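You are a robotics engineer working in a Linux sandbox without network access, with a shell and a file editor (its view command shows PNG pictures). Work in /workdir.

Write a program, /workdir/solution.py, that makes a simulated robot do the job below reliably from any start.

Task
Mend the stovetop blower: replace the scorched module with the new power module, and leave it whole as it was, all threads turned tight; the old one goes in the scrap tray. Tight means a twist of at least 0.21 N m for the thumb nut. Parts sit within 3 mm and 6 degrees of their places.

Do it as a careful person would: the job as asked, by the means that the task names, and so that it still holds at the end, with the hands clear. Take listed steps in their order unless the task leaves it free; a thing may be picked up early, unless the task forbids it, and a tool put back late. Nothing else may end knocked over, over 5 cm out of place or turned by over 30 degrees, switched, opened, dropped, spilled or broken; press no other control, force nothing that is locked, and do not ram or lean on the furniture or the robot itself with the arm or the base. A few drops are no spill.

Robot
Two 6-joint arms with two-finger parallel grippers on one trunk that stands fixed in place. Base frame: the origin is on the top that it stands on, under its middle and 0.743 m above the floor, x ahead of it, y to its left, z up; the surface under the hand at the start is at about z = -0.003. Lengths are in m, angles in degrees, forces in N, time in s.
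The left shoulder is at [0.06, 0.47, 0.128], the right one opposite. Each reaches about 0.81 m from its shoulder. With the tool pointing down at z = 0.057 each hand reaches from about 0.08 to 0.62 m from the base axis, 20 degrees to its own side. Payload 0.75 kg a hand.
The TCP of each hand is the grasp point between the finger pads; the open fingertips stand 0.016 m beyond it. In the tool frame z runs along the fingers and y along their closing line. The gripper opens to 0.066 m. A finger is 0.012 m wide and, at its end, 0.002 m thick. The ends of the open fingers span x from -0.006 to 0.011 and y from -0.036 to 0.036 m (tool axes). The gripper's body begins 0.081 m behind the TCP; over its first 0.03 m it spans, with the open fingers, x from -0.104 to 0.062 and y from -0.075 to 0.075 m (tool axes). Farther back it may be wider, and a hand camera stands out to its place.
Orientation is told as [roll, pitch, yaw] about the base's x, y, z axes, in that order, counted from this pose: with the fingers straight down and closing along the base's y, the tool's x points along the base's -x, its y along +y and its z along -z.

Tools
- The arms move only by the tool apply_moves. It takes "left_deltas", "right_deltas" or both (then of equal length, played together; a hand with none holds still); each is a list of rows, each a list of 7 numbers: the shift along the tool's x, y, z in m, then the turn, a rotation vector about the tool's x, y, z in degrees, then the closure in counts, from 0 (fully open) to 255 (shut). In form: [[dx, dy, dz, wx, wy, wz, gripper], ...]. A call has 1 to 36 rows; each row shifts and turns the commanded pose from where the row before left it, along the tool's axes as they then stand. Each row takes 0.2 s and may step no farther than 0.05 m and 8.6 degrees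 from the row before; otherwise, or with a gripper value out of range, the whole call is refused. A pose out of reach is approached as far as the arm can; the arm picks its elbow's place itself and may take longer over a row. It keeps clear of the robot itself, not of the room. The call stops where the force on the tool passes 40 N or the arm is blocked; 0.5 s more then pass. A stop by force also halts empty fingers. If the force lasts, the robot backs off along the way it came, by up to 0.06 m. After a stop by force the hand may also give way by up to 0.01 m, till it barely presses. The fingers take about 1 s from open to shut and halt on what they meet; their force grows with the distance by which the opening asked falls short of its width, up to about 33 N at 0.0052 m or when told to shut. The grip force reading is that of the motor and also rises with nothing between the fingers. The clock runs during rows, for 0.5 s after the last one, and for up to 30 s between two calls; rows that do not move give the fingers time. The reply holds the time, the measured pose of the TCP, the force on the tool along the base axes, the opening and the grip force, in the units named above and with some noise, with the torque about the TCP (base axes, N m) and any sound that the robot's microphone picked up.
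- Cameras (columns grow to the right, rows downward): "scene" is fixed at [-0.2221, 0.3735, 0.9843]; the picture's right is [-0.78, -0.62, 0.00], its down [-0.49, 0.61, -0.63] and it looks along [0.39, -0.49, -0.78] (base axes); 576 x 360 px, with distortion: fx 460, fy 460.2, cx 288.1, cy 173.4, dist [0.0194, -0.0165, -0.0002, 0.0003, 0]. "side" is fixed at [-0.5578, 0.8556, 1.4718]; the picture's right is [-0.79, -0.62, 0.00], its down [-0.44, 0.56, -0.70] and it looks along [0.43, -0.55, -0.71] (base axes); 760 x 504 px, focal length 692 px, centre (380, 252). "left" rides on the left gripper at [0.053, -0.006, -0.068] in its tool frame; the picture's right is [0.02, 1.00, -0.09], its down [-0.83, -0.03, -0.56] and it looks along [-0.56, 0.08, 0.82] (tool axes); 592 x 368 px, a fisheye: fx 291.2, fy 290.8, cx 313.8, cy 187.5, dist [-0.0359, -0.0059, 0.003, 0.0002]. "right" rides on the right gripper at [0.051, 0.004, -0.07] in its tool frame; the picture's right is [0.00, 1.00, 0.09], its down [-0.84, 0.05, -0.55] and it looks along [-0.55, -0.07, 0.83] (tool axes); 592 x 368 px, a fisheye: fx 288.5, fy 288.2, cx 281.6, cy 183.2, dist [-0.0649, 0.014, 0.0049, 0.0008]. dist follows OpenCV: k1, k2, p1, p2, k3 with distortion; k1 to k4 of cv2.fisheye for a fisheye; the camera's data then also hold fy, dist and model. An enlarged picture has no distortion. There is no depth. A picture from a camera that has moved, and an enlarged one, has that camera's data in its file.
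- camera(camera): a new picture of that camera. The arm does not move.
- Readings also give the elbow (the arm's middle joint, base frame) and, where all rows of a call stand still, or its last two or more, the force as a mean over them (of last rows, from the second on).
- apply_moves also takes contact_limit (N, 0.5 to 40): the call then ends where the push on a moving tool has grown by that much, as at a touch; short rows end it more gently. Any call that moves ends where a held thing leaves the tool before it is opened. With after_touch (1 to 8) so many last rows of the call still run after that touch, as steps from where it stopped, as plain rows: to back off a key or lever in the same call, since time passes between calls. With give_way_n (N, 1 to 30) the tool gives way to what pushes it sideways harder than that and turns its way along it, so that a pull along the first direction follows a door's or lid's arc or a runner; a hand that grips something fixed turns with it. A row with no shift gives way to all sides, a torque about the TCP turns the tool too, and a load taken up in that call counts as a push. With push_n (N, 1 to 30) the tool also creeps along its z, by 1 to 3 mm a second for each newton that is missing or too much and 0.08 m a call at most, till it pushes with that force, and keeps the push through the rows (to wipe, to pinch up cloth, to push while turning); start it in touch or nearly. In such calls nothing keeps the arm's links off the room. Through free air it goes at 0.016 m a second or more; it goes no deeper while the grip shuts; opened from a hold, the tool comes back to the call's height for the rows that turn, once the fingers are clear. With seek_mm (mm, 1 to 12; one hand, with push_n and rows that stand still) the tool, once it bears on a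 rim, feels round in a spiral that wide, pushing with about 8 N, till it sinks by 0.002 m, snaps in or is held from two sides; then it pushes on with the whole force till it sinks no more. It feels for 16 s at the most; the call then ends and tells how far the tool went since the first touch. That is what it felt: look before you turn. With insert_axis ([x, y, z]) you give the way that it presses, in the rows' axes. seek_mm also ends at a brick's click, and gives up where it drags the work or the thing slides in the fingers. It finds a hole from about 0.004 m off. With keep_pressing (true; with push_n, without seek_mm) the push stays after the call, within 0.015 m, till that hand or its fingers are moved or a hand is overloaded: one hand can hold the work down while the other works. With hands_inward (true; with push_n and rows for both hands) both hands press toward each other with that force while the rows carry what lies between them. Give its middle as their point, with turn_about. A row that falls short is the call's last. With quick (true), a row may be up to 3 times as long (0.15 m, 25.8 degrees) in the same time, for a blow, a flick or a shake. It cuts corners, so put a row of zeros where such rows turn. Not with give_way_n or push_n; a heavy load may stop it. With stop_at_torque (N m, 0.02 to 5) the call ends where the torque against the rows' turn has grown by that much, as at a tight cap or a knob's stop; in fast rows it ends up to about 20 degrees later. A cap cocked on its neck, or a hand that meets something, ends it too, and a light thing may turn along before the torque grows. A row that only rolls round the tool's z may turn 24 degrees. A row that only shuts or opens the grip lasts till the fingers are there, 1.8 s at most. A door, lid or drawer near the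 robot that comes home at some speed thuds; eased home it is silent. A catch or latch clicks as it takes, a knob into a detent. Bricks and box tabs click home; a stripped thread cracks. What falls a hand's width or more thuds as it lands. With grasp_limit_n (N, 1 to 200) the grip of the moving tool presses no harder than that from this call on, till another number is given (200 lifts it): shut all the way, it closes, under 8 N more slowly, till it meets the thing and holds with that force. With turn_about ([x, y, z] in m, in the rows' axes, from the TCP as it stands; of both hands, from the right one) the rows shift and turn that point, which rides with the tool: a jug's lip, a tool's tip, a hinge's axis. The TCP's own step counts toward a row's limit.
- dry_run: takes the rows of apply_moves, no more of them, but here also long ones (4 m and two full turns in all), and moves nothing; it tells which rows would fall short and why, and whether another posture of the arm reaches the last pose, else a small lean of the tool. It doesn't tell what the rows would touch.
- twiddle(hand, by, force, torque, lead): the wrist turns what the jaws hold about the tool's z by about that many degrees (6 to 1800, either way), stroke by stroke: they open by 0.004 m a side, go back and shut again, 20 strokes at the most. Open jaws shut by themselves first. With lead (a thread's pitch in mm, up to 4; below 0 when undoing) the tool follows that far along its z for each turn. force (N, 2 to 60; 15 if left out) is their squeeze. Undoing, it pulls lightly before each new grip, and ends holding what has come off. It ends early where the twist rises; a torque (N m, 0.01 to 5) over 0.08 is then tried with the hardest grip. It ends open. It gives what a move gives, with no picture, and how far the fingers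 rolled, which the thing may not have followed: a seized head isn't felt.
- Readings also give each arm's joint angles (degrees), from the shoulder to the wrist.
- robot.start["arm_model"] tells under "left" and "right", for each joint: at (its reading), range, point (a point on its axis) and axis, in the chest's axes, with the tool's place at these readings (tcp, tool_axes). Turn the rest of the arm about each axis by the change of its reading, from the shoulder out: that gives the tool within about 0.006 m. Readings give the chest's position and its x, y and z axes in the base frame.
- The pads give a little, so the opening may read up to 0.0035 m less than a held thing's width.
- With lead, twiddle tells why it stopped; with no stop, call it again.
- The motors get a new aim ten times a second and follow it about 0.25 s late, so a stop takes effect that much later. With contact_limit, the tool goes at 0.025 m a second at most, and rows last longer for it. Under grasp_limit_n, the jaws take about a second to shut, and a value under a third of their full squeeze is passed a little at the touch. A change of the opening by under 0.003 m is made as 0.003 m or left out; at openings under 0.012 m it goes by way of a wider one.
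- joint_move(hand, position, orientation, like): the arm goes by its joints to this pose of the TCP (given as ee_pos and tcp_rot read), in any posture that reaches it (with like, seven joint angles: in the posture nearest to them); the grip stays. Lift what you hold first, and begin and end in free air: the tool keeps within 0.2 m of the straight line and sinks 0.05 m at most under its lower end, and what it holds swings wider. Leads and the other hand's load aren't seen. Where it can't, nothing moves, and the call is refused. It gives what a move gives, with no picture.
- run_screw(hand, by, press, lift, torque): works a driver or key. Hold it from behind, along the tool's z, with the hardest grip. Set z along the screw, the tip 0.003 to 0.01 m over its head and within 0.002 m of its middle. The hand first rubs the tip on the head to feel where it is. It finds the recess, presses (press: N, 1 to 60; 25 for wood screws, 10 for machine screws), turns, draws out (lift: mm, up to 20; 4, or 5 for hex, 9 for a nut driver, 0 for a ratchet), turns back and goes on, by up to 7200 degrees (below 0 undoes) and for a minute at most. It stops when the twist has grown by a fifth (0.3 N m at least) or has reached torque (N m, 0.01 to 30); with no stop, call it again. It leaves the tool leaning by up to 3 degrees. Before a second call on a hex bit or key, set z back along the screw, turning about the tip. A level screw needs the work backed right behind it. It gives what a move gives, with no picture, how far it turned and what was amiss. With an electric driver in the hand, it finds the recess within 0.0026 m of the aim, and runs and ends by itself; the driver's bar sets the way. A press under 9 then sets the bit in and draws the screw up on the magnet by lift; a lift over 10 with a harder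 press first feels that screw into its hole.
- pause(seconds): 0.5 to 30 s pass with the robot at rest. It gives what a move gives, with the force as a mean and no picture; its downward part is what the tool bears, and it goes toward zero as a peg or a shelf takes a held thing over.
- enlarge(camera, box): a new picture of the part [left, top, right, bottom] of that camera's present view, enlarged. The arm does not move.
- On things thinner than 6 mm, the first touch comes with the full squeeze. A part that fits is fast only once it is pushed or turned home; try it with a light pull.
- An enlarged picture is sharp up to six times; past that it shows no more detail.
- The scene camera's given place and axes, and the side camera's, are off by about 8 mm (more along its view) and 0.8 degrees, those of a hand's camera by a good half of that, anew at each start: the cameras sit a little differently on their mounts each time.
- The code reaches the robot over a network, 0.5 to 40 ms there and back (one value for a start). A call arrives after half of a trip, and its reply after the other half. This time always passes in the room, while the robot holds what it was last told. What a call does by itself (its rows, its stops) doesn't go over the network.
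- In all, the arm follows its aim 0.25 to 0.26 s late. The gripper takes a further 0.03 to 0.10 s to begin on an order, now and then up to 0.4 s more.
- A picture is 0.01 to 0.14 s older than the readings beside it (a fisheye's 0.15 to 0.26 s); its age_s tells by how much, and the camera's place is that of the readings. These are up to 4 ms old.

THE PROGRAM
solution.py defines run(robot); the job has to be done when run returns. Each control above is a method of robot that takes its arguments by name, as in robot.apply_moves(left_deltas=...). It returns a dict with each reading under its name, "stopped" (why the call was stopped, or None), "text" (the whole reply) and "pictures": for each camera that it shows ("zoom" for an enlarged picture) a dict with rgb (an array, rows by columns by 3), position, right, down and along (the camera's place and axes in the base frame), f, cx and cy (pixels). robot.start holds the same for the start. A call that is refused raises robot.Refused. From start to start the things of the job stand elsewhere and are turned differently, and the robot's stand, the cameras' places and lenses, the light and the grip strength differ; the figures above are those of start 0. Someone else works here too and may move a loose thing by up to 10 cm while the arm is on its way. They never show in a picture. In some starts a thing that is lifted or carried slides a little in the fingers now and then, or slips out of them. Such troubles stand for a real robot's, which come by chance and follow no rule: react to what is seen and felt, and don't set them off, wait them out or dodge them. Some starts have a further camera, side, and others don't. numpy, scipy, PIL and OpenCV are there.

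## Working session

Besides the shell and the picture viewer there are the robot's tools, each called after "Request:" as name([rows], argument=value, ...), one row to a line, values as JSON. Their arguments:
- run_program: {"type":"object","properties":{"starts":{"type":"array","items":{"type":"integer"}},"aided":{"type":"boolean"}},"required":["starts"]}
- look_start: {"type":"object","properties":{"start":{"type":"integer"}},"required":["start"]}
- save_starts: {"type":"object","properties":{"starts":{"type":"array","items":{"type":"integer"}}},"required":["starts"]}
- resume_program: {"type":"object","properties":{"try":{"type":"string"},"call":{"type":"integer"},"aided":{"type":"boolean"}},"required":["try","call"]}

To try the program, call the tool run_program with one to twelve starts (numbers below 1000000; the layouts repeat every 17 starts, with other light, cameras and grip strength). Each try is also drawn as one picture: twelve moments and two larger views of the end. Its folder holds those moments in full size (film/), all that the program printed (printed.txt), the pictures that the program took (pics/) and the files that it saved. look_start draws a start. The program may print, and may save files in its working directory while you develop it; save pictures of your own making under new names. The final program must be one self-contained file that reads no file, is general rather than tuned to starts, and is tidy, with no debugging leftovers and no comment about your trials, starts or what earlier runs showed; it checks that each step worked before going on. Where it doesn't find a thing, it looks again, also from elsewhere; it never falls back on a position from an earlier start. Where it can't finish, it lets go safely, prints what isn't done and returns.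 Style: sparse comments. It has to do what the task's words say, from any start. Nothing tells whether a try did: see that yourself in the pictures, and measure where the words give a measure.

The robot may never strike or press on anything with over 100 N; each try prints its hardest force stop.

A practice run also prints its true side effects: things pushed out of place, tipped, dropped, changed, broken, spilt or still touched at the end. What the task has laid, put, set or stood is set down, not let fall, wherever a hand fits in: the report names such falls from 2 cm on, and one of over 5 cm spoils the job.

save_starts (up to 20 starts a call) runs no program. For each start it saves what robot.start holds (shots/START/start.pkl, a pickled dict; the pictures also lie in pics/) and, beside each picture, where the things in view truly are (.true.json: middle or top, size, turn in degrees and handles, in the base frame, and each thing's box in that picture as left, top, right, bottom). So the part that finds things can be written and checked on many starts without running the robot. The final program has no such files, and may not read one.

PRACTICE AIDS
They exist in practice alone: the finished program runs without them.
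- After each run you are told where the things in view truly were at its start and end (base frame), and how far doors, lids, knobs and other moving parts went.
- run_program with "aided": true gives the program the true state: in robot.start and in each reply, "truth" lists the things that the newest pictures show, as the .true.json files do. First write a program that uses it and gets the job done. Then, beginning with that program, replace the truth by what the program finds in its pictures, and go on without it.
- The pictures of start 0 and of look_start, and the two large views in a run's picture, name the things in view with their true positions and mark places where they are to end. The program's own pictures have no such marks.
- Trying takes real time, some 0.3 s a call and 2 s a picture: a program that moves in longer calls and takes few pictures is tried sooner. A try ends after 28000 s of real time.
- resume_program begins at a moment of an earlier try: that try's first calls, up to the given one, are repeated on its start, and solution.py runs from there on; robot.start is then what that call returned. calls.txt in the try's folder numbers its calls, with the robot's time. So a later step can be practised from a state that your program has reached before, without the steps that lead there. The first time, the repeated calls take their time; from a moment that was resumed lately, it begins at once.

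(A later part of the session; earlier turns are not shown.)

```bash
cd /workdir; du -sh .; ls; ls runs; wc -l dev/parts/*.py
```

```text
5.1G	.
ag
build.sh
dev
lg
mont.py
mv_
pics
runs
sh_
shots
show_truth.py
solution.py
st
start0
tw
002_start8
003_start8
004_start0
005_start3
006_start3
007_start3
008_start3
009_start3
010_start3
011_start3
012_start3
013_start3
014_start3
015_start3
016_start3
017_start3
018_start3
019_start3
020_start3
021_start17
021_start23
021_start28
021_start31
022_start18
022_start19
022_start21
022_start22
022_start24
022_start25
022_start26
022_start27
022_start29
022_start30
022_start32
022_start33
023_start34
023_start35
023_start36
023_start40
023_start44
023_start45
023_start46
023_start48
024_start54
024_start55
024_start62
024_start66
025_start54
025_start55
025_start62
025_start66
026_start54
026_start55
026_start62
026_start66
026_start69
026_start70
026_start73
026_start76
026_start78
026_start80
027_start100
027_start101
027_start85
027_start86
027_start87
027_start88
027_start90
027_start91
027_start92
027_start95
027_start96
027_start97
028_start12
028_start16
028_start4
028_start8
028_start9
029_start102
029_start105
029_start106
029_start109
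029_start113
029_start115
029_start116
029_start117
030_start0
030_start1
030_start10
030_start12
030_start2
030_start4
030_start5
030_start6
030_start8
030_start9
031_start0
031_start1
031_start10
031_start12
031_start2
031_start4
031_start5
031_start8
032_start120
032_start121
032_start122
032_start124
032_start125
032_start126
032_start127
032_start128
032_start129
032_start131
032_start133
032_start135
033_start0
033_start1
033_start10
033_start13
033_start14
033_start16
033_start2
033_start3
033_start5
033_start6
033_start7
033_start9
034_start18
034_start21
034_start22
034_start24
034_start25
034_start26
034_start27
034_start28
034_start29
034_start31
034_start32
034_start33
  164 dev/parts/1_geometry.py
   64 dev/parts/2_models.py
  193 dev/parts/3_vision.py
  233 dev/parts/4_arm.py
  165 dev/parts/5_bench.py
  101 dev/parts/6_survey.py
  206 dev/parts/7_look.py
  387 dev/parts/8_work.py
  196 dev/parts/9_nuts.py
  179 dev/parts/z_job.py
 1888 total
```

```bash
cd /workdir; cat dev/parts/7_look.py dev/parts/8_work.py
```

```text
# ---------------------------------------------------------------- keeping track of things

SYMMETRY = {"nut": 20, "module": 90, "copper": 180, "sink": 180, "tray": 180, "bracket": 360, "foot": 360}
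SURE = {"nut": 0.5, "module": 0.52, "copper": 0.54, "sink": 0.54, "tray": 0.35, "bracket": 0.42, "foot": 0.4}

# other ways in which a part may lie (degrees about its x), each with the point to grip (mm),
# the hand's turns, and the angle at which to let it go so that it settles further on
Tumble = namedtuple("Tumble", "angle pivot spins release")
TUMBLES = {"nut": [Tumble(41, (0, 0, 8), (90, 270), 0), Tumble(90, (0, 0, 9), (90, 270), 25),
                   Tumble(180, (0, 0, 7.5), (90, 270), 102)],
           "bracket": [Tumble(-90, (0, -46, 24.5), (90, 270), -43), Tumble(85, (0, 0, 24.5), (90, 270), 5)],
           "sink": [Tumble(90, (0, 12, 19), (0, 180), 50), Tumble(180, (0, 0, 10), (0, 180), 125)],
           "copper": [Tumble(90, (0, 14, 4), (0, 180), 55)],
           "module": [Tumble(90, (0, 0, 6), (90, 270), 45)]}


def assembly(bench, thing):
    """The shape of a thing with all that is mounted on it, and the shapes that may hide it."""
    parts = bench.carried_by(thing)
    return Shape.union([thing.shape] + [part.shape.at(part.local) for part in parts]), bench.bodies([thing, *parts])


def fit_module(view, thing, T, covers):
    """Fits a module on top of the blower, by its colour first, as the empty pocket has the same outline."""
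    guesses = [raised(T, z * MM) @ turn(z=yaw) for z in (0, -2, 2) for yaw in range(-42, 48, 6)]
    found = view.match(thing.shape, guesses, 0.04, covers, thing.colour, keep=2)
    return best_of([(0, T)] + [refine(view, thing.shape, G, [0.002] * 3 + [2] * 3, covers) for _, G in found])


def locate(bench, view, thing, T, radius):
    """Fits a thing to the view within radius of T; gives the score and the pose."""
    def merit(fit):
        return fit[0] - 0.004 * length(offset(T, fit[1])[3:5])

    shape, covers = assembly(bench, thing)
    spread, steps = np.array([0.004, 0.004, 0.004, 3, 3, 3]), [[0] * 5 + [yaw] for yaw in (0, -5, 5, -10, 10)]
    if thing.carrier:
        _, across, along = view.tool()[:3, :3].T
        shares = np.arange(-0.7 * radius, 0.71 * radius, 0.0021)
        steps = [np.r_[slide * along, 1.4 * tilt / MM * across] for slide in shares for tilt in shares]
    elif view.arm.blinkered():
        spread = np.array([0.003, 0.003, 0.00005, 0.01, 0.01, 3])
    elif thing.kind != "bracket" and not on_blower(bench, T):
        spread = np.array([0.005, 0.005, view.arm.doubt, 0.2, 0.2, 6])
    elif thing.kind == "module":
        return fit_module(view, thing, T, covers)
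    near = refine(view, shape, T, spread, covers)
    if near[0] > SURE[thing.kind] + 0.16:
        return near
    found = view.match(shape, [nudge(T, step) for step in steps], radius, covers, keep=6, axes=T[:3, :3])
    fits = [refine(view, shape, G, 2 * spread, covers, (20, 14, 9, 6, 4, 3)[first:])
            for _, G in [near, *found] for first in (0, 2)]
    far = refine(view, shape, max(fits, key=merit)[1], spread, covers)
    return far if merit(far) > merit(near) + 0.01 else near


def look(arm, thing, radius=0.02, strictness=1):
    """Measures a thing, or the blower that it is mounted on; gives the view, or None if it isn't there."""
    bench = arm.bench
    whole = bench.foot if thing.carrier is bench.foot else thing
    view = arm.zoom(thing.body().centre, whole.shape.radius + radius)
    T = whole.here()
    if whole is bench.foot and not arm.blinkered():
        T = shift(*T[:2, 3], bench.table) @ turn(z=heading(T[:2, 0]))
    score, T = locate(bench, view, whole, T, radius)
    note("look", whole.name, score, offset(whole.here(), T) * [1e3, 1e3, 1e3, 1, 1, 1], show=(view, *assembly(bench, whole), T))
    if score < strictness * SURE[whole.kind]:
        return None
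    whole.place(T, whole.carrier)
    return view


def misfit(bench, view, thing):
    """Measures how a mounted part sits; gives its offset from the seat in the blower's axes."""
    covers, foot, T = bench.bodies([thing]), bench.foot.here(), thing.here()
    if thing.kind == "nut":
        foot = raised(foot, bench.table - foot[2, 3])
        for _ in range(2):
            score, T = refine(view, thing.shape, T, [0.004, 0.004, 0.006, 0.3, 0.3, 0.01], covers, (20, 14, 9, 6, 4, 3, 3))
    elif thing.kind == "module":
        score, T = fit_module(view, thing, T, covers)
    else:
        score, T = best_of([refine(view, thing.shape, raised(T, z * MM), [0.002] * 3 + [2] * 3, covers) for z in (-2, 0, 2)])
    note("misfit", thing.name, score, offset(thing.seat, inverse(foot) @ T) * [1e3, 1e3, 1e3, 1, 1, 1], show=(view, thing.shape, covers, T))
    if score < SURE[thing.kind] * 0.8:
        thing.lost = True
        raise Trouble(f"the {thing.name} isn't seen in its seat")
    return offset(thing.seat, inverse(foot) @ T)


def lying(bench, thing, angle=0):
    """The pose in which a thing rests on the table; as a rule the bracket leans back on a blade."""
    T = turn(x=angle or (-43 if thing.kind == "bracket" else 0))
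    return raised(T, bench.table - apply(T, thing.shape.corners)[:, 2].min())


def tumble_of(thing, T):
    return next((tumble for tumble in TUMBLES.get(thing.kind, ()) if (T @ turn(x=-tumble.angle))[2, 2] > 0.92), None)


def candidates(bench, views, thing, angles):
    """Poses at which the thing may lie under these views, the likeliest first."""
    shape, found = assembly(bench, thing)[0], []
    covers = [other.body() for other in bench.things if thing not in (other, other.carrier) and other.local is not None
              and (other is not bench.tray or shape.radius > 0.04)]
    tiles, radius = ((-0.12, 0, 0.12), 0.065) if shape.high[2] > 0.05 else ((0,), 0.2)
    for view, angle, x, y in itertools.product(views, angles, tiles, tiles):
        rest, yaws = lying(bench, thing, angle), range(0, 360 if angle % 180 else SYMMETRY[thing.kind], 10)
        eye, sight = view.camera()[:3, 3], view.tool()[:3, :3] @ SIGHT
        centre = (eye + sight * (bench.table - eye[2]) / sight[2])[:2] + [x, y]
        found += view.match(shape, [shift(*centre) @ turn(z=yaw) @ rest for yaw in yaws], radius, covers, thing.colour, 30)
    twins = [other.here() for other in bench.things if other.kind == thing.kind and other is not thing]
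    poses = []
    for _, T in sorted(found, key=lambda result: -result[0]):
        nearby = [sum(length((T - other)[:3, 3]) < 0.02 for other in others) for others in (twins, poses)]
        if -0.07 < T[0, 3] < 0.58 and abs(T[1, 3]) < 0.6 and nearby[0] == 0 and nearby[1] < 2:
            poses.append(T)
    return poses


def lookalikes(bench, thing, T):
    """Poses that can be taken for T from above: the nut upside down, or the bracket turned by a blade."""
    if thing.kind == "nut":
        return [T @ shift(z=thing.shape.high[2]) @ turn(y=180)]
    axle = shift(z=SHAFT[2, 3] * bench.scale * MM)
    return [T @ axle @ turn(y=a) @ inverse(axle) for a in (90, 180, 270) if thing.kind == "bracket" and tumble_of(thing, T)]


def confirm(bench, thing, T):
    """Takes a close look at a place where the thing may be."""
    arm, body = bench.lookout(T), assembly(bench, thing)[0].at(T)
    if not arm.overlook(body.centre, np.clip(body.high[2] + 0.13, 0.2, 0.33), bench.outlook):
        return False
    view = arm.zoom(body.centre, body.radius + 0.04)
    score, T = locate(bench, view, thing, T, 0.04)
    score, T = best_of([(score, T)] + [locate(bench, view, thing, G, 0.01) for G in lookalikes(bench, thing, T)])
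    note("confirm", thing.name, score, T[:3, 3] * 1e3, show=(view, *assembly(bench, thing), T))
    found = score >= SURE[thing.kind]
    if thing.kind in ("module", "copper") and T[2, 3] > bench.table + 0.025:
        found = found and view.tinted(thing.shape.at(T), thing.colour)
    if thing.kind == "nut" and not on_blower(bench, T):
        found = found and abs(thing.shape.at(T).low[2] - bench.table) < 7 * MM
    if found:
        thing.place(T)
    return found


def scan(bench):
    """Pictures of the whole table from both hands."""
    views = []
    for arm in bench.arms:
        for x, y, yaw, lean in ((0.13, 0.29, 0, 10), (0.08, 0.14, 0, 10), (0.22, 0.14, 0, 10), (0.3, 0.14, 180, 20),
                                (0.3, 0.33, 180, 20)):
            with contextlib.suppress(NoWay):
                arm.travel(arm.via(shift(x, y * arm.sign, 0.36) @ turn(z=yaw) @ turn(y=lean) @ DOWN))
                views.append(arm.glance())
        arm.go_home()
    return views


def find_blower(bench, views):
    """Looks down on each likely nut till the whole blower shows."""
    nuts = sorted((nut for view in views for nut in spot_nuts(view)), key=lambda nut: -nut[0])
    for spin, (_, top) in zip((0, 60, -60, 120, -120, 0, 60, -60), nuts):
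        arm = bench.arm_for(pose(top))
        score, T = spot_blower(arm.glance()) if arm.overlook(top, 0.36, spin) else (0, None)
        note("blower", score, top * 1e3)
        arm.go_home()
        if score > 0.22:
            return T
    raise Trouble("the blower can't be found")


def search(bench, thing, views=None):
    """Finds a thing in these views or round its last place, or else anywhere on the table."""
    def found(views, tries):
        return any(confirm(bench, thing, T) for angles in ([0], [tumble.angle for tumble in TUMBLES.get(thing.kind, ())])
                   for T in candidates(bench, views, thing, angles)[:tries])

    def perched():
        keep_track(bench, bench.named("heat sink"))
        return confirm(bench, thing, perches(bench, thing)[0])

    if not views:
        arm, spot = bench.lookout(thing.here()), thing.here()[:3, 3]
        views = [arm.glance() for spin in (0, 110, -110) if arm.overlook(spot, 0.36, bench.outlook + spin)]
    if not (found(views, 3) or thing.kind == "copper" and perched() or found(scan(bench), 6)):
        raise Trouble(f"the {thing.name} can't be found")


def keep_track(bench, thing):
    if not confirm(bench, thing, thing.here()):
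        search(bench, thing)


def tune(arm, known):
    """Calibrates an arm on views of the whole blower from all round."""
    bench, views = arm.bench, []
    T = bench.foot.here()
    crown = apply(T, [0, 0, 0.14])
    for spin, outward, sideways in ((0, 0, 0), (50, 25, 15), (100, 5, -15), (150, 20, 0), (60, 30, -20), (0, 35, 0),
                                    (-60, 10, -20), (-100, 25, 20), (-150, 10, 0), (-30, 5, 20)):
        if arm.overlook(crown, 0.285 + outward * MM, spin, outward, sideways):
            views.append(arm.zoom(crown, 0.1))
    arm.go_home()
    return calibrate(arm, views, T, bench.scale, known)
# ---------------------------------------------------------------- handling

# where the fingertips go (mm), the hand's turns, the widths to be felt (mm), the squeeze (N) and the weight (kg)
Grip = namedtuple("Grip", "point spins widths squeeze load")
GRIP = {"nut": Grip((0, 0, 3.2), range(0, 360, 30), (25,), 15, 0),
        "bracket": Grip((0, -4, 12), (270, 90), (28, 22), 200, 0.15),
        "sink": Grip((0, 0, 19), (0, 180), (50, 38), 200, 0.15),
        "copper": Grip((0, 0, 2), (0, 180), (40, 8), 200, 0.3),
        "module": Grip((0, 0, 5.5), (0, 90, 180, 270), (40,), 25, 0)}
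# leans of the hand (degrees), each with the clearance that it has to gain (mm)
LEANS = {sign * lean: cost for lean, cost in ((0, 0), (8, 2.4), (16, 4.8), (25, 7.5), (35, 11), (45, 11.5)) for sign in (1, -1)}
PITCH, THREAD = MM, 6.5 * MM
# how far a part may be seen off its seat: sideways and in height (mm), and turned (degrees)
LEEWAY = {"nut": (3, 10, 180), "bracket": (2.5, 4, 5), "sink": (2.5, 4, 5), "copper": (2.5, 4.5, 5), "module": (1.2, 3, 5)}
SPIRAL = [(0, 0), (0, 0), (1, 0), (-1, 0), (0, 1), (0, -1), (1.3, 1.3), (-1.3, -1.3), (1.3, -1.3), (-1.3, 1.3)]


def width(bench, thing):
    return GRIP[thing.kind].widths[0] * bench.scale * MM


def opening(bench, thing):
    return min(OPEN, width(bench, thing) + (0.009 if thing.kind == "nut" and thing.carrier else 0.018))


def back(thing):
    return shift(z=-0.036 if thing.kind == "nut" else -0.055)


def holds(arm, thing):
    widths = np.array(GRIP[thing.kind].widths) * arm.bench.scale * MM
    return abs(arm.gap - widths).min() < 4.5 * MM and arm.closure == 255


def grips(bench, thing):
    """Tool poses in the thing's frame, each with a cost for being awkward."""
    def grip(point, angle, spin, lean, depth):
        hand = turn(x=-angle) @ turn(z=spin) @ DOWN @ turn(y=lean) @ shift(z=depth * MM) @ inverse(PAD)
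        return pose(np.array(point) * bench.scale * MM) @ hand

    usual, tumble, options = GRIP[thing.kind], tumble_of(thing, thing.here()), []
    for lean, spin in itertools.product(LEANS, () if tumble else usual.spins):
        blinded = (thing.kind, spin) == ("bracket", 90)
        options.append((LEANS[lean] + 7 * blinded, grip(usual.point, 0, spin, lean, -9 * blinded - 3 * (abs(lean) > 30))))
    if tumble or thing.kind == "bracket":
        angle, pivot, spins, _ = tumble or TUMBLES["bracket"][0]
        options += [(12 * (not tumble) + LEANS[lean] / 4, grip(pivot, angle, spin, lean, 3))
                    for lean in LEANS for spin in spins if spin % 180 or not lean]
    return [(cost * MM, T) for cost, T in options if PALM.at(T).clearance([thing.shape], AMPLE) > 2 * MM
            and fingers(opening(bench, thing)).at(T).clearance([thing.shape], AMPLE) > MM]


def seats(bench, thing):
    yaws = range(0, 360, SYMMETRY[thing.kind]) if thing.kind in ("nut", "module") else [0]
    return [bench.foot.here() @ thing.seat @ turn(z=yaw) for yaw in yaws]


def perches(bench, thing):
    """The copper plate waits on the heat sink, where it is easier to take up again."""
    sink = bench.named("heat sink")
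    return [sink.here() @ shift(z=sink.shape.high[2]) @ turn(z=yaw) for yaw in (0, 180) if thing.kind == "copper"]


def stud_top(bench):
    return bench.foot.here()[2, 3] + STUD_TOP * bench.scale * MM


def on_blower(bench, T):
    return length(T[:2, 3] - bench.foot.here()[:2, 3]) < 0.06 and T[2, 3] > bench.table + 0.05


def lift(bench, T):
    """How far a thing at T has to rise to be free."""
    return stud_top(bench) - T[2, 3] + 0.018 if on_blower(bench, T) else 0.04


def parking(arms, thing, angle=0):
    """Free places on the table that these arms can reach, the handiest first."""
    bench, cell = arms[0].bench, 0.004
    free = np.ones((400, 400), "u1")
    free[:187] = 0
    kept = [other.body() for other in bench.things if other.kind in ("foot", "tray", "module") and other is not thing]
    kept += [other.shape.at(other.berth) for other in bench.things if other.berth is not None and other is not thing]
    for bodies, margin in ((bench.bodies([thing]), 1), (kept, 9)):
        for _, corners in Shape.union(bodies).solids:
            outline = cv2.convexHull((corners[:, 1::-1] / cell + 200).astype("i4"))
            cv2.polylines(cv2.fillConvexPoly(free, outline, 0), [outline], True, 0, margin)
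    distance = cv2.distanceTransform(free, cv2.DIST_L2, 5) * cell
    spots = np.mgrid[0:0.47:0.02, -0.36:0.37:0.02].reshape(2, -1).T
    reach = np.array([length(spots - arm.shoulder[:2]) for arm in arms])
    effort = 0.3 * length(spots - bench.foot.here()[:2, 3]) + (abs(reach - 0.33).max(0) - 0.07).clip(0)
    effort += 1.5 * cv2.dilate(distance, np.ones((25, 25)))[tuple((spots / cell + 200).astype(int).T)]
    effort += 0 if thing.berth is None else 10 * length(spots - thing.berth[:2, 3])
    rest, places = lying(bench, thing, angle), []
    for yaw in range(0, 360, 15 if thing.kind in ("sink", "copper") else 30):
        prints = spots[:, None] + apply(turn(z=yaw) @ rest, thing.shape.edges[::5, :3])[:, :2]
        space = distance[tuple((prints / cell + 200).astype(int).T)].min(0)
        cost = effort + np.maximum(8 * (0.03 - space), 2 * (space - 0.03))
        usable = (space > 0.014) & ((reach > 0.19) & (reach < 0.59)).all(0)
        places += [(cost[k], shift(*spots[k]) @ turn(z=yaw) @ rest) for k in np.flatnonzero(usable)]
    return [T for _, T in sorted(places, key=lambda place: place[0])[:1200]]


def room_at(arm, thing, T, grip, obstacles):
    tool = T @ grip
    if not arm.reaches(tool @ back(thing), raised(tool, lift(arm.bench, T))):
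        return -1
    room = arm.room(tool, opening(arm.bench, thing), obstacles)
    return room if room <= 0 else arm.room(tool @ back(thing), opening(arm.bench, thing), obstacles, room)


def best_place(arm, thing, grip, places):
    obstacles, best = arm.obstacles([thing]), (-1, None)
    for T in places:
        best = best_of([best, (room_at(arm, thing, T, grip, obstacles), T)])
        if best[0] >= AMPLE - MM:
            break
    return best


def best_grip(arm, thing, places):
    """The merit and the grip that leaves the hand most room, both here and at one of the places."""
    def merit(room, cost):
        return room - cost - AMPLE * (room < 4.5 * MM) if room > MM else -1

    obstacles, best = arm.obstacles([thing]), (-1, None)
    for cost, grip in grips(arm.bench, thing):
        room = room_at(arm, thing, thing.here(), grip, obstacles) if AMPLE - cost > best[0] else -1
        if merit(room, cost) > best[0]:
            best = best_of([best, (merit(min(room, best_place(arm, thing, grip, places)[0]), cost), grip)])
    note("grip", thing.name, best[0] * 1e3)
    return best


def allot(arm, parts):
    """Reserves a place on the table for each part, going back on a choice that leaves no room for the rest."""
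    if not parts:
        return True
    part, done = parts[0], False
    places = parking([arm], part)
    for _ in range(8):
        merit, grip = best_grip(arm, part, places)
        if merit < 5 * MM:
            break
        berth = best_place(arm, part, grip, places)[1]
        part.place(berth)
        done = allot(arm, parts[1:])
        part.carrier, part.local, part.berth = arm.bench.foot, part.seat, berth if done else None
        if done:
            break
        places = [T for T in places if length((T - berth)[:2, 3]) > 0.035]
    return done


def approach(arm, thing, choose):
    """Brings the open hand over a thing, following it if it has been moved; gives the grip and the view."""
    bench = arm.bench
    arm.spread(opening(bench, thing))
    for _ in range(4):
        grip, expected = choose(), thing.here()
        if grip is None:
            raise Trouble(f"the hand can't get at the {thing.name}")
        arm.travel(expected @ grip @ back(thing))
        view = look(arm, thing)
        if not view:
            search(bench, thing.carrier or thing)
        elif length(offset(expected, thing.here()) * [1, 1, 1, MM, MM, MM]) < 0.008:
            return grip, view
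    raise Trouble(f"the {thing.name} doesn't stay in place")


def close_on(arm, thing, tips):
    """Shuts the fingertips there, or higher up if they go too deep or catch what lies below."""
    for higher in (0, 1.5, 3, 4.5):
        arm.align(PAD, raised(tips, higher * MM), 0, MM)
        if (arm.here() @ PAD - tips)[2, 3] > -2 * MM:
            arm.jaws(0, GRIP[thing.kind].squeeze)
            note("closed", thing.name, (arm.gap - width(arm.bench, thing)) * 1e3, offset(tips, arm.here() @ PAD) * [1e3, 1e3, 1e3, 1, 1, 1])
            if arm.gap < width(arm.bench, thing) + 4.5 * MM:
                return
            arm.jaws(opening(arm.bench, thing))


def pick(arm, thing, places):
    grip, _ = approach(arm, thing, lambda: best_grip(arm, thing, places)[1])
    origin = thing.here()
    close_on(arm, thing, origin @ grip @ PAD)
    grip = inverse(origin) @ arm.here()
    take_up(arm, thing)
    if (thing.local @ grip @ PAD - PAD)[2, 3] > 4.5 * MM and not on_blower(arm.bench, origin):
        set_down(arm, thing, [origin])
        raise Trouble(f"the {thing.name} has slid in the fingers")


def take_up(arm, thing):
    if not holds(arm, thing):
        raise Trouble(f"the fingers missed the {thing.name}")
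    thing.place(thing.here(), arm)
    arm.load = GRIP[thing.kind].load
    arm.move(raised(arm.here(), lift(arm.bench, thing.here())), 0.004, free=False)
    check_load(arm, thing)


def check_load(arm, thing):
    """Makes sure that the thing is still held, and measures how it sits in the fingers."""
    if not holds(arm, thing):
        raise Trouble(f"the {thing.name} has slipped out")
    if not look(arm, thing, 0.012) and not look(arm, thing, 0.03, 0.8):
        raise Trouble(f"the {thing.name} has shifted in the fingers")


def let_go(arm, thing):
    arm.jaws(opening(arm.bench, thing))
    arm.load = 0
    arm.move(arm.here() @ back(thing), 0.008)


def lower(arm, thing, T):
    arm.move(raised(T, 4 * MM) @ inverse(thing.local), 0.004, free=False)
    arm.touch_down((thing.here() - T)[2, 3])


def bring(arm, thing, places):
    """Holds a thing over one of the places, which it gives."""
    room, T = best_place(arm, thing, inverse(thing.local), places)
    if room <= 0:
        raise Trouble(f"there is no room to put the {thing.name} down")
    arm.travel(raised(T, lift(arm.bench, T)) @ inverse(thing.local))
    check_load(arm, thing)
    return T


def set_down(arm, thing, places):
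    bench = arm.bench
    if thing.carrier is not arm:
        pick(arm, thing, places)
    place = bring(arm, thing, places)
    lower(arm, thing, place)
    thing.place(thing.here())
    thing.berth, thing.lost = None, True
    let_go(arm, thing)
    topples = place[2, :3] @ lying(bench, thing)[2, :3] < 0.98
    if topples or not look(arm, thing):
        search(bench, thing)
    thing.lost = False


def can_carry(arm, thing, places, least=4 * MM):
    bench = arm.bench
    if not places or arm is not bench.main and any(on_blower(bench, T) and arm.span(T) > REACH
                                                   for T in (thing.here(), places[0])):
        return False
    if thing.carrier in bench.arms:
        return thing.carrier is arm and best_place(arm, thing, inverse(thing.local), places)[0] > 0
    return best_grip(arm, thing, places)[0] > least


def relay(bench, thing, taker, places, least):
    """Moves a thing to where the taker can carry it on to one of the places; tells whether a hand could do so."""
    def handy(T):
        return any(room_at(taker, thing, T, grip, obstacles) > 8 * MM for grip in onward)

    obstacles, tumble = taker.obstacles([thing]), tumble_of(thing, thing.here())
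    fitting = (grip for _, grip in grips(bench, thing) if best_place(taker, thing, grip, places)[0] > 6 * MM)
    onward = list(itertools.islice(fitting, 2))
    for giver in (taker.partner, taker):
        stops = list(itertools.islice(filter(handy, parking([giver, taker], thing, tumble.angle if tumble else 0)), 150))
        if can_carry(giver, thing, stops, least):
            set_down(giver, thing, stops)
            return True
    return False


def make_room(bench, thing):
    """Moves the nearest loose part aside if no hand can get at a thing."""
    def distance(other, T=None):
        centre = apply(other.here() if T is None else T, other.shape.centre)
        return length((centre - spot)[:2]) - other.shape.radius

    spot = thing.body().centre
    if any(can_carry(arm, thing, [thing.here()]) for arm in bench.arms):
        return
    near = [other for other in bench.carried_by(None) if other.kind in ("bracket", "sink", "nut") and other is not thing
            and distance(other) < 0.09 and other.body().clearance(bench.bodies([other, thing]), AMPLE) > 3 * MM]
    for other, arm in itertools.product(sorted(near, key=distance), (bench.main, bench.main.partner)):
        stops = [T for T in parking([arm], other) if distance(other, T) > 0.11]
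        if can_carry(arm, other, stops):
            return set_down(arm, other, stops)


def porter(bench, thing, places):
    """The arm that takes a thing to one of the places; if neither can, the thing or a neighbour is moved first."""
    taker = bench.arm_for(places[0])
    for least in (4 * MM, 4 * MM, 4 * MM, -10 * MM, -1):
        for arm in sorted(bench.arms, key=lambda arm: max(arm.span(thing.here()), arm.span(places[0]))):
            if can_carry(arm, thing, places, least):
                return arm
        if not relay(bench, thing, taker, places, least):
            make_room(bench, thing)
    return thing.carrier if thing.carrier in bench.arms else taker


def set_right(bench, thing):
    """Tips a part that has tumbled back onto its proper face."""
    for _ in range(4):
        tumble = tumble_of(thing, thing.here())
        if not tumble:
            return
        places = parking([bench.arm_for(thing.here())], thing, tumble.release)[:240]
        set_down(porter(bench, thing, places), thing, places)
    raise Trouble(f"the {thing.name} lies on the wrong face")


def sight_blower(arm, thing):
    """Measures the blower past the held part, for which the long parts have to step aside."""
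    foot, start = arm.bench.foot, arm.here()
    if thing.kind in ("copper", "sink"):
        sides = [pose(y * foot.here()[:3, 1]) @ start for y in (-0.06, 0.06)]
        arm.travel(max(sides, key=lambda T: arm.room(T, arm.gap, arm.obstacles()) - 0.01 * arm.span(T)))
    if not look(arm, foot):
        search(arm.bench, foot)
        raise Trouble("the blower has moved")
    if thing.kind in ("copper", "sink"):
        bring(arm, thing, seats(arm.bench, thing))


def thread_on(arm, thing, goal):
    """Feels for the studs with the part's holes."""
    def depths():
        return stud_top(bench) - apply(thing.here(), holes)[:, 2]

    def sinks(depth):
        arm.dip(depth + 2.8 * MM - depths().mean(), free=False)
        check_load(arm, thing)
        note("entry", x, y, depths() * 1e3, offset(goal, thing.here()) * [1e3, 1e3, 1e3, 1, 1, 1])
        return depths().min() > depth

    bench, long = arm.bench, thing.kind != "nut"
    holes = np.array([[-1, 0, 0], [1, 0, 0]]) * STUD_X * bench.scale * MM * long
    for x, y in SPIRAL:
        mouth = shift(1.2 * MM * x, 1.2 * MM * y, stud_top(bench) - goal[2, 3]) @ goal
        arm.align(thing.local, mouth, 3 * MM, 0.5 * MM, 0.004)
        if sinks(2.2 * MM) and (not long or sinks(9 * MM)):
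            return
        arm.move(raised(arm.here(), depths().max() + 0.012), 0.004, free=False)
        check_load(arm, thing)
    raise Trouble(f"the {thing.name} doesn't go onto the studs")


def mount(arm, thing):
    bench = arm.bench
    if thing.carrier is not arm:
        pick(arm, thing, seats(bench, thing))
    goal = inverse(bench.foot.here()) @ bring(arm, thing, seats(bench, thing))
    sight_blower(arm, thing)
    goal = bench.foot.here() @ goal
    if thing.kind == "module":
        arm.move(raised(goal, 0.016) @ inverse(thing.local), 0.006)
        check_load(arm, thing)
        arm.align(thing.local, raised(goal, 2 * MM), 3 * MM, 0.35 * MM, 0.004)
    else:
        thread_on(arm, thing, goal)
    if thing.kind in ("module", "nut"):
        arm.touch_down((thing.here() - goal)[2, 3] - THREAD * (thing.kind == "nut"))
    else:
        lower(arm, thing, goal)
    note("mounted", thing.name, offset(goal, thing.here()) * [1e3, 1e3, 1e3, 1, 1, 1])
    rise = thing.here()[2, 3] - goal[2, 3] if thing.kind == "nut" else 0
    thing.carrier, thing.local = bench.foot, raised(thing.seat, rise)
    let_go(arm, thing)
    if not seated(arm, thing):
        raise Trouble(f"the {thing.name} isn't home in its seat")


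def seated(arm, thing):
    """Looks whether a part on the blower is home; if not, it counts as a loose thing."""
    bench, view = arm.bench, look(arm, thing)
    if not view:
        thing.lost = True
        keep_track(bench, bench.foot)
        raise Trouble("the blower has moved")
    miss, (aside, high, turned) = misfit(bench, view, thing), LEEWAY[thing.kind]
    if length(miss[:2]) < aside * MM and abs(miss[2]) < high * MM and length(miss[3:]) < turned:
        thing.local = raised(thing.seat, miss[2] * (thing.kind == "nut"))
    else:
        thing.place(bench.foot.here() @ nudge(thing.seat, miss))
    return thing.carrier is bench.foot
```

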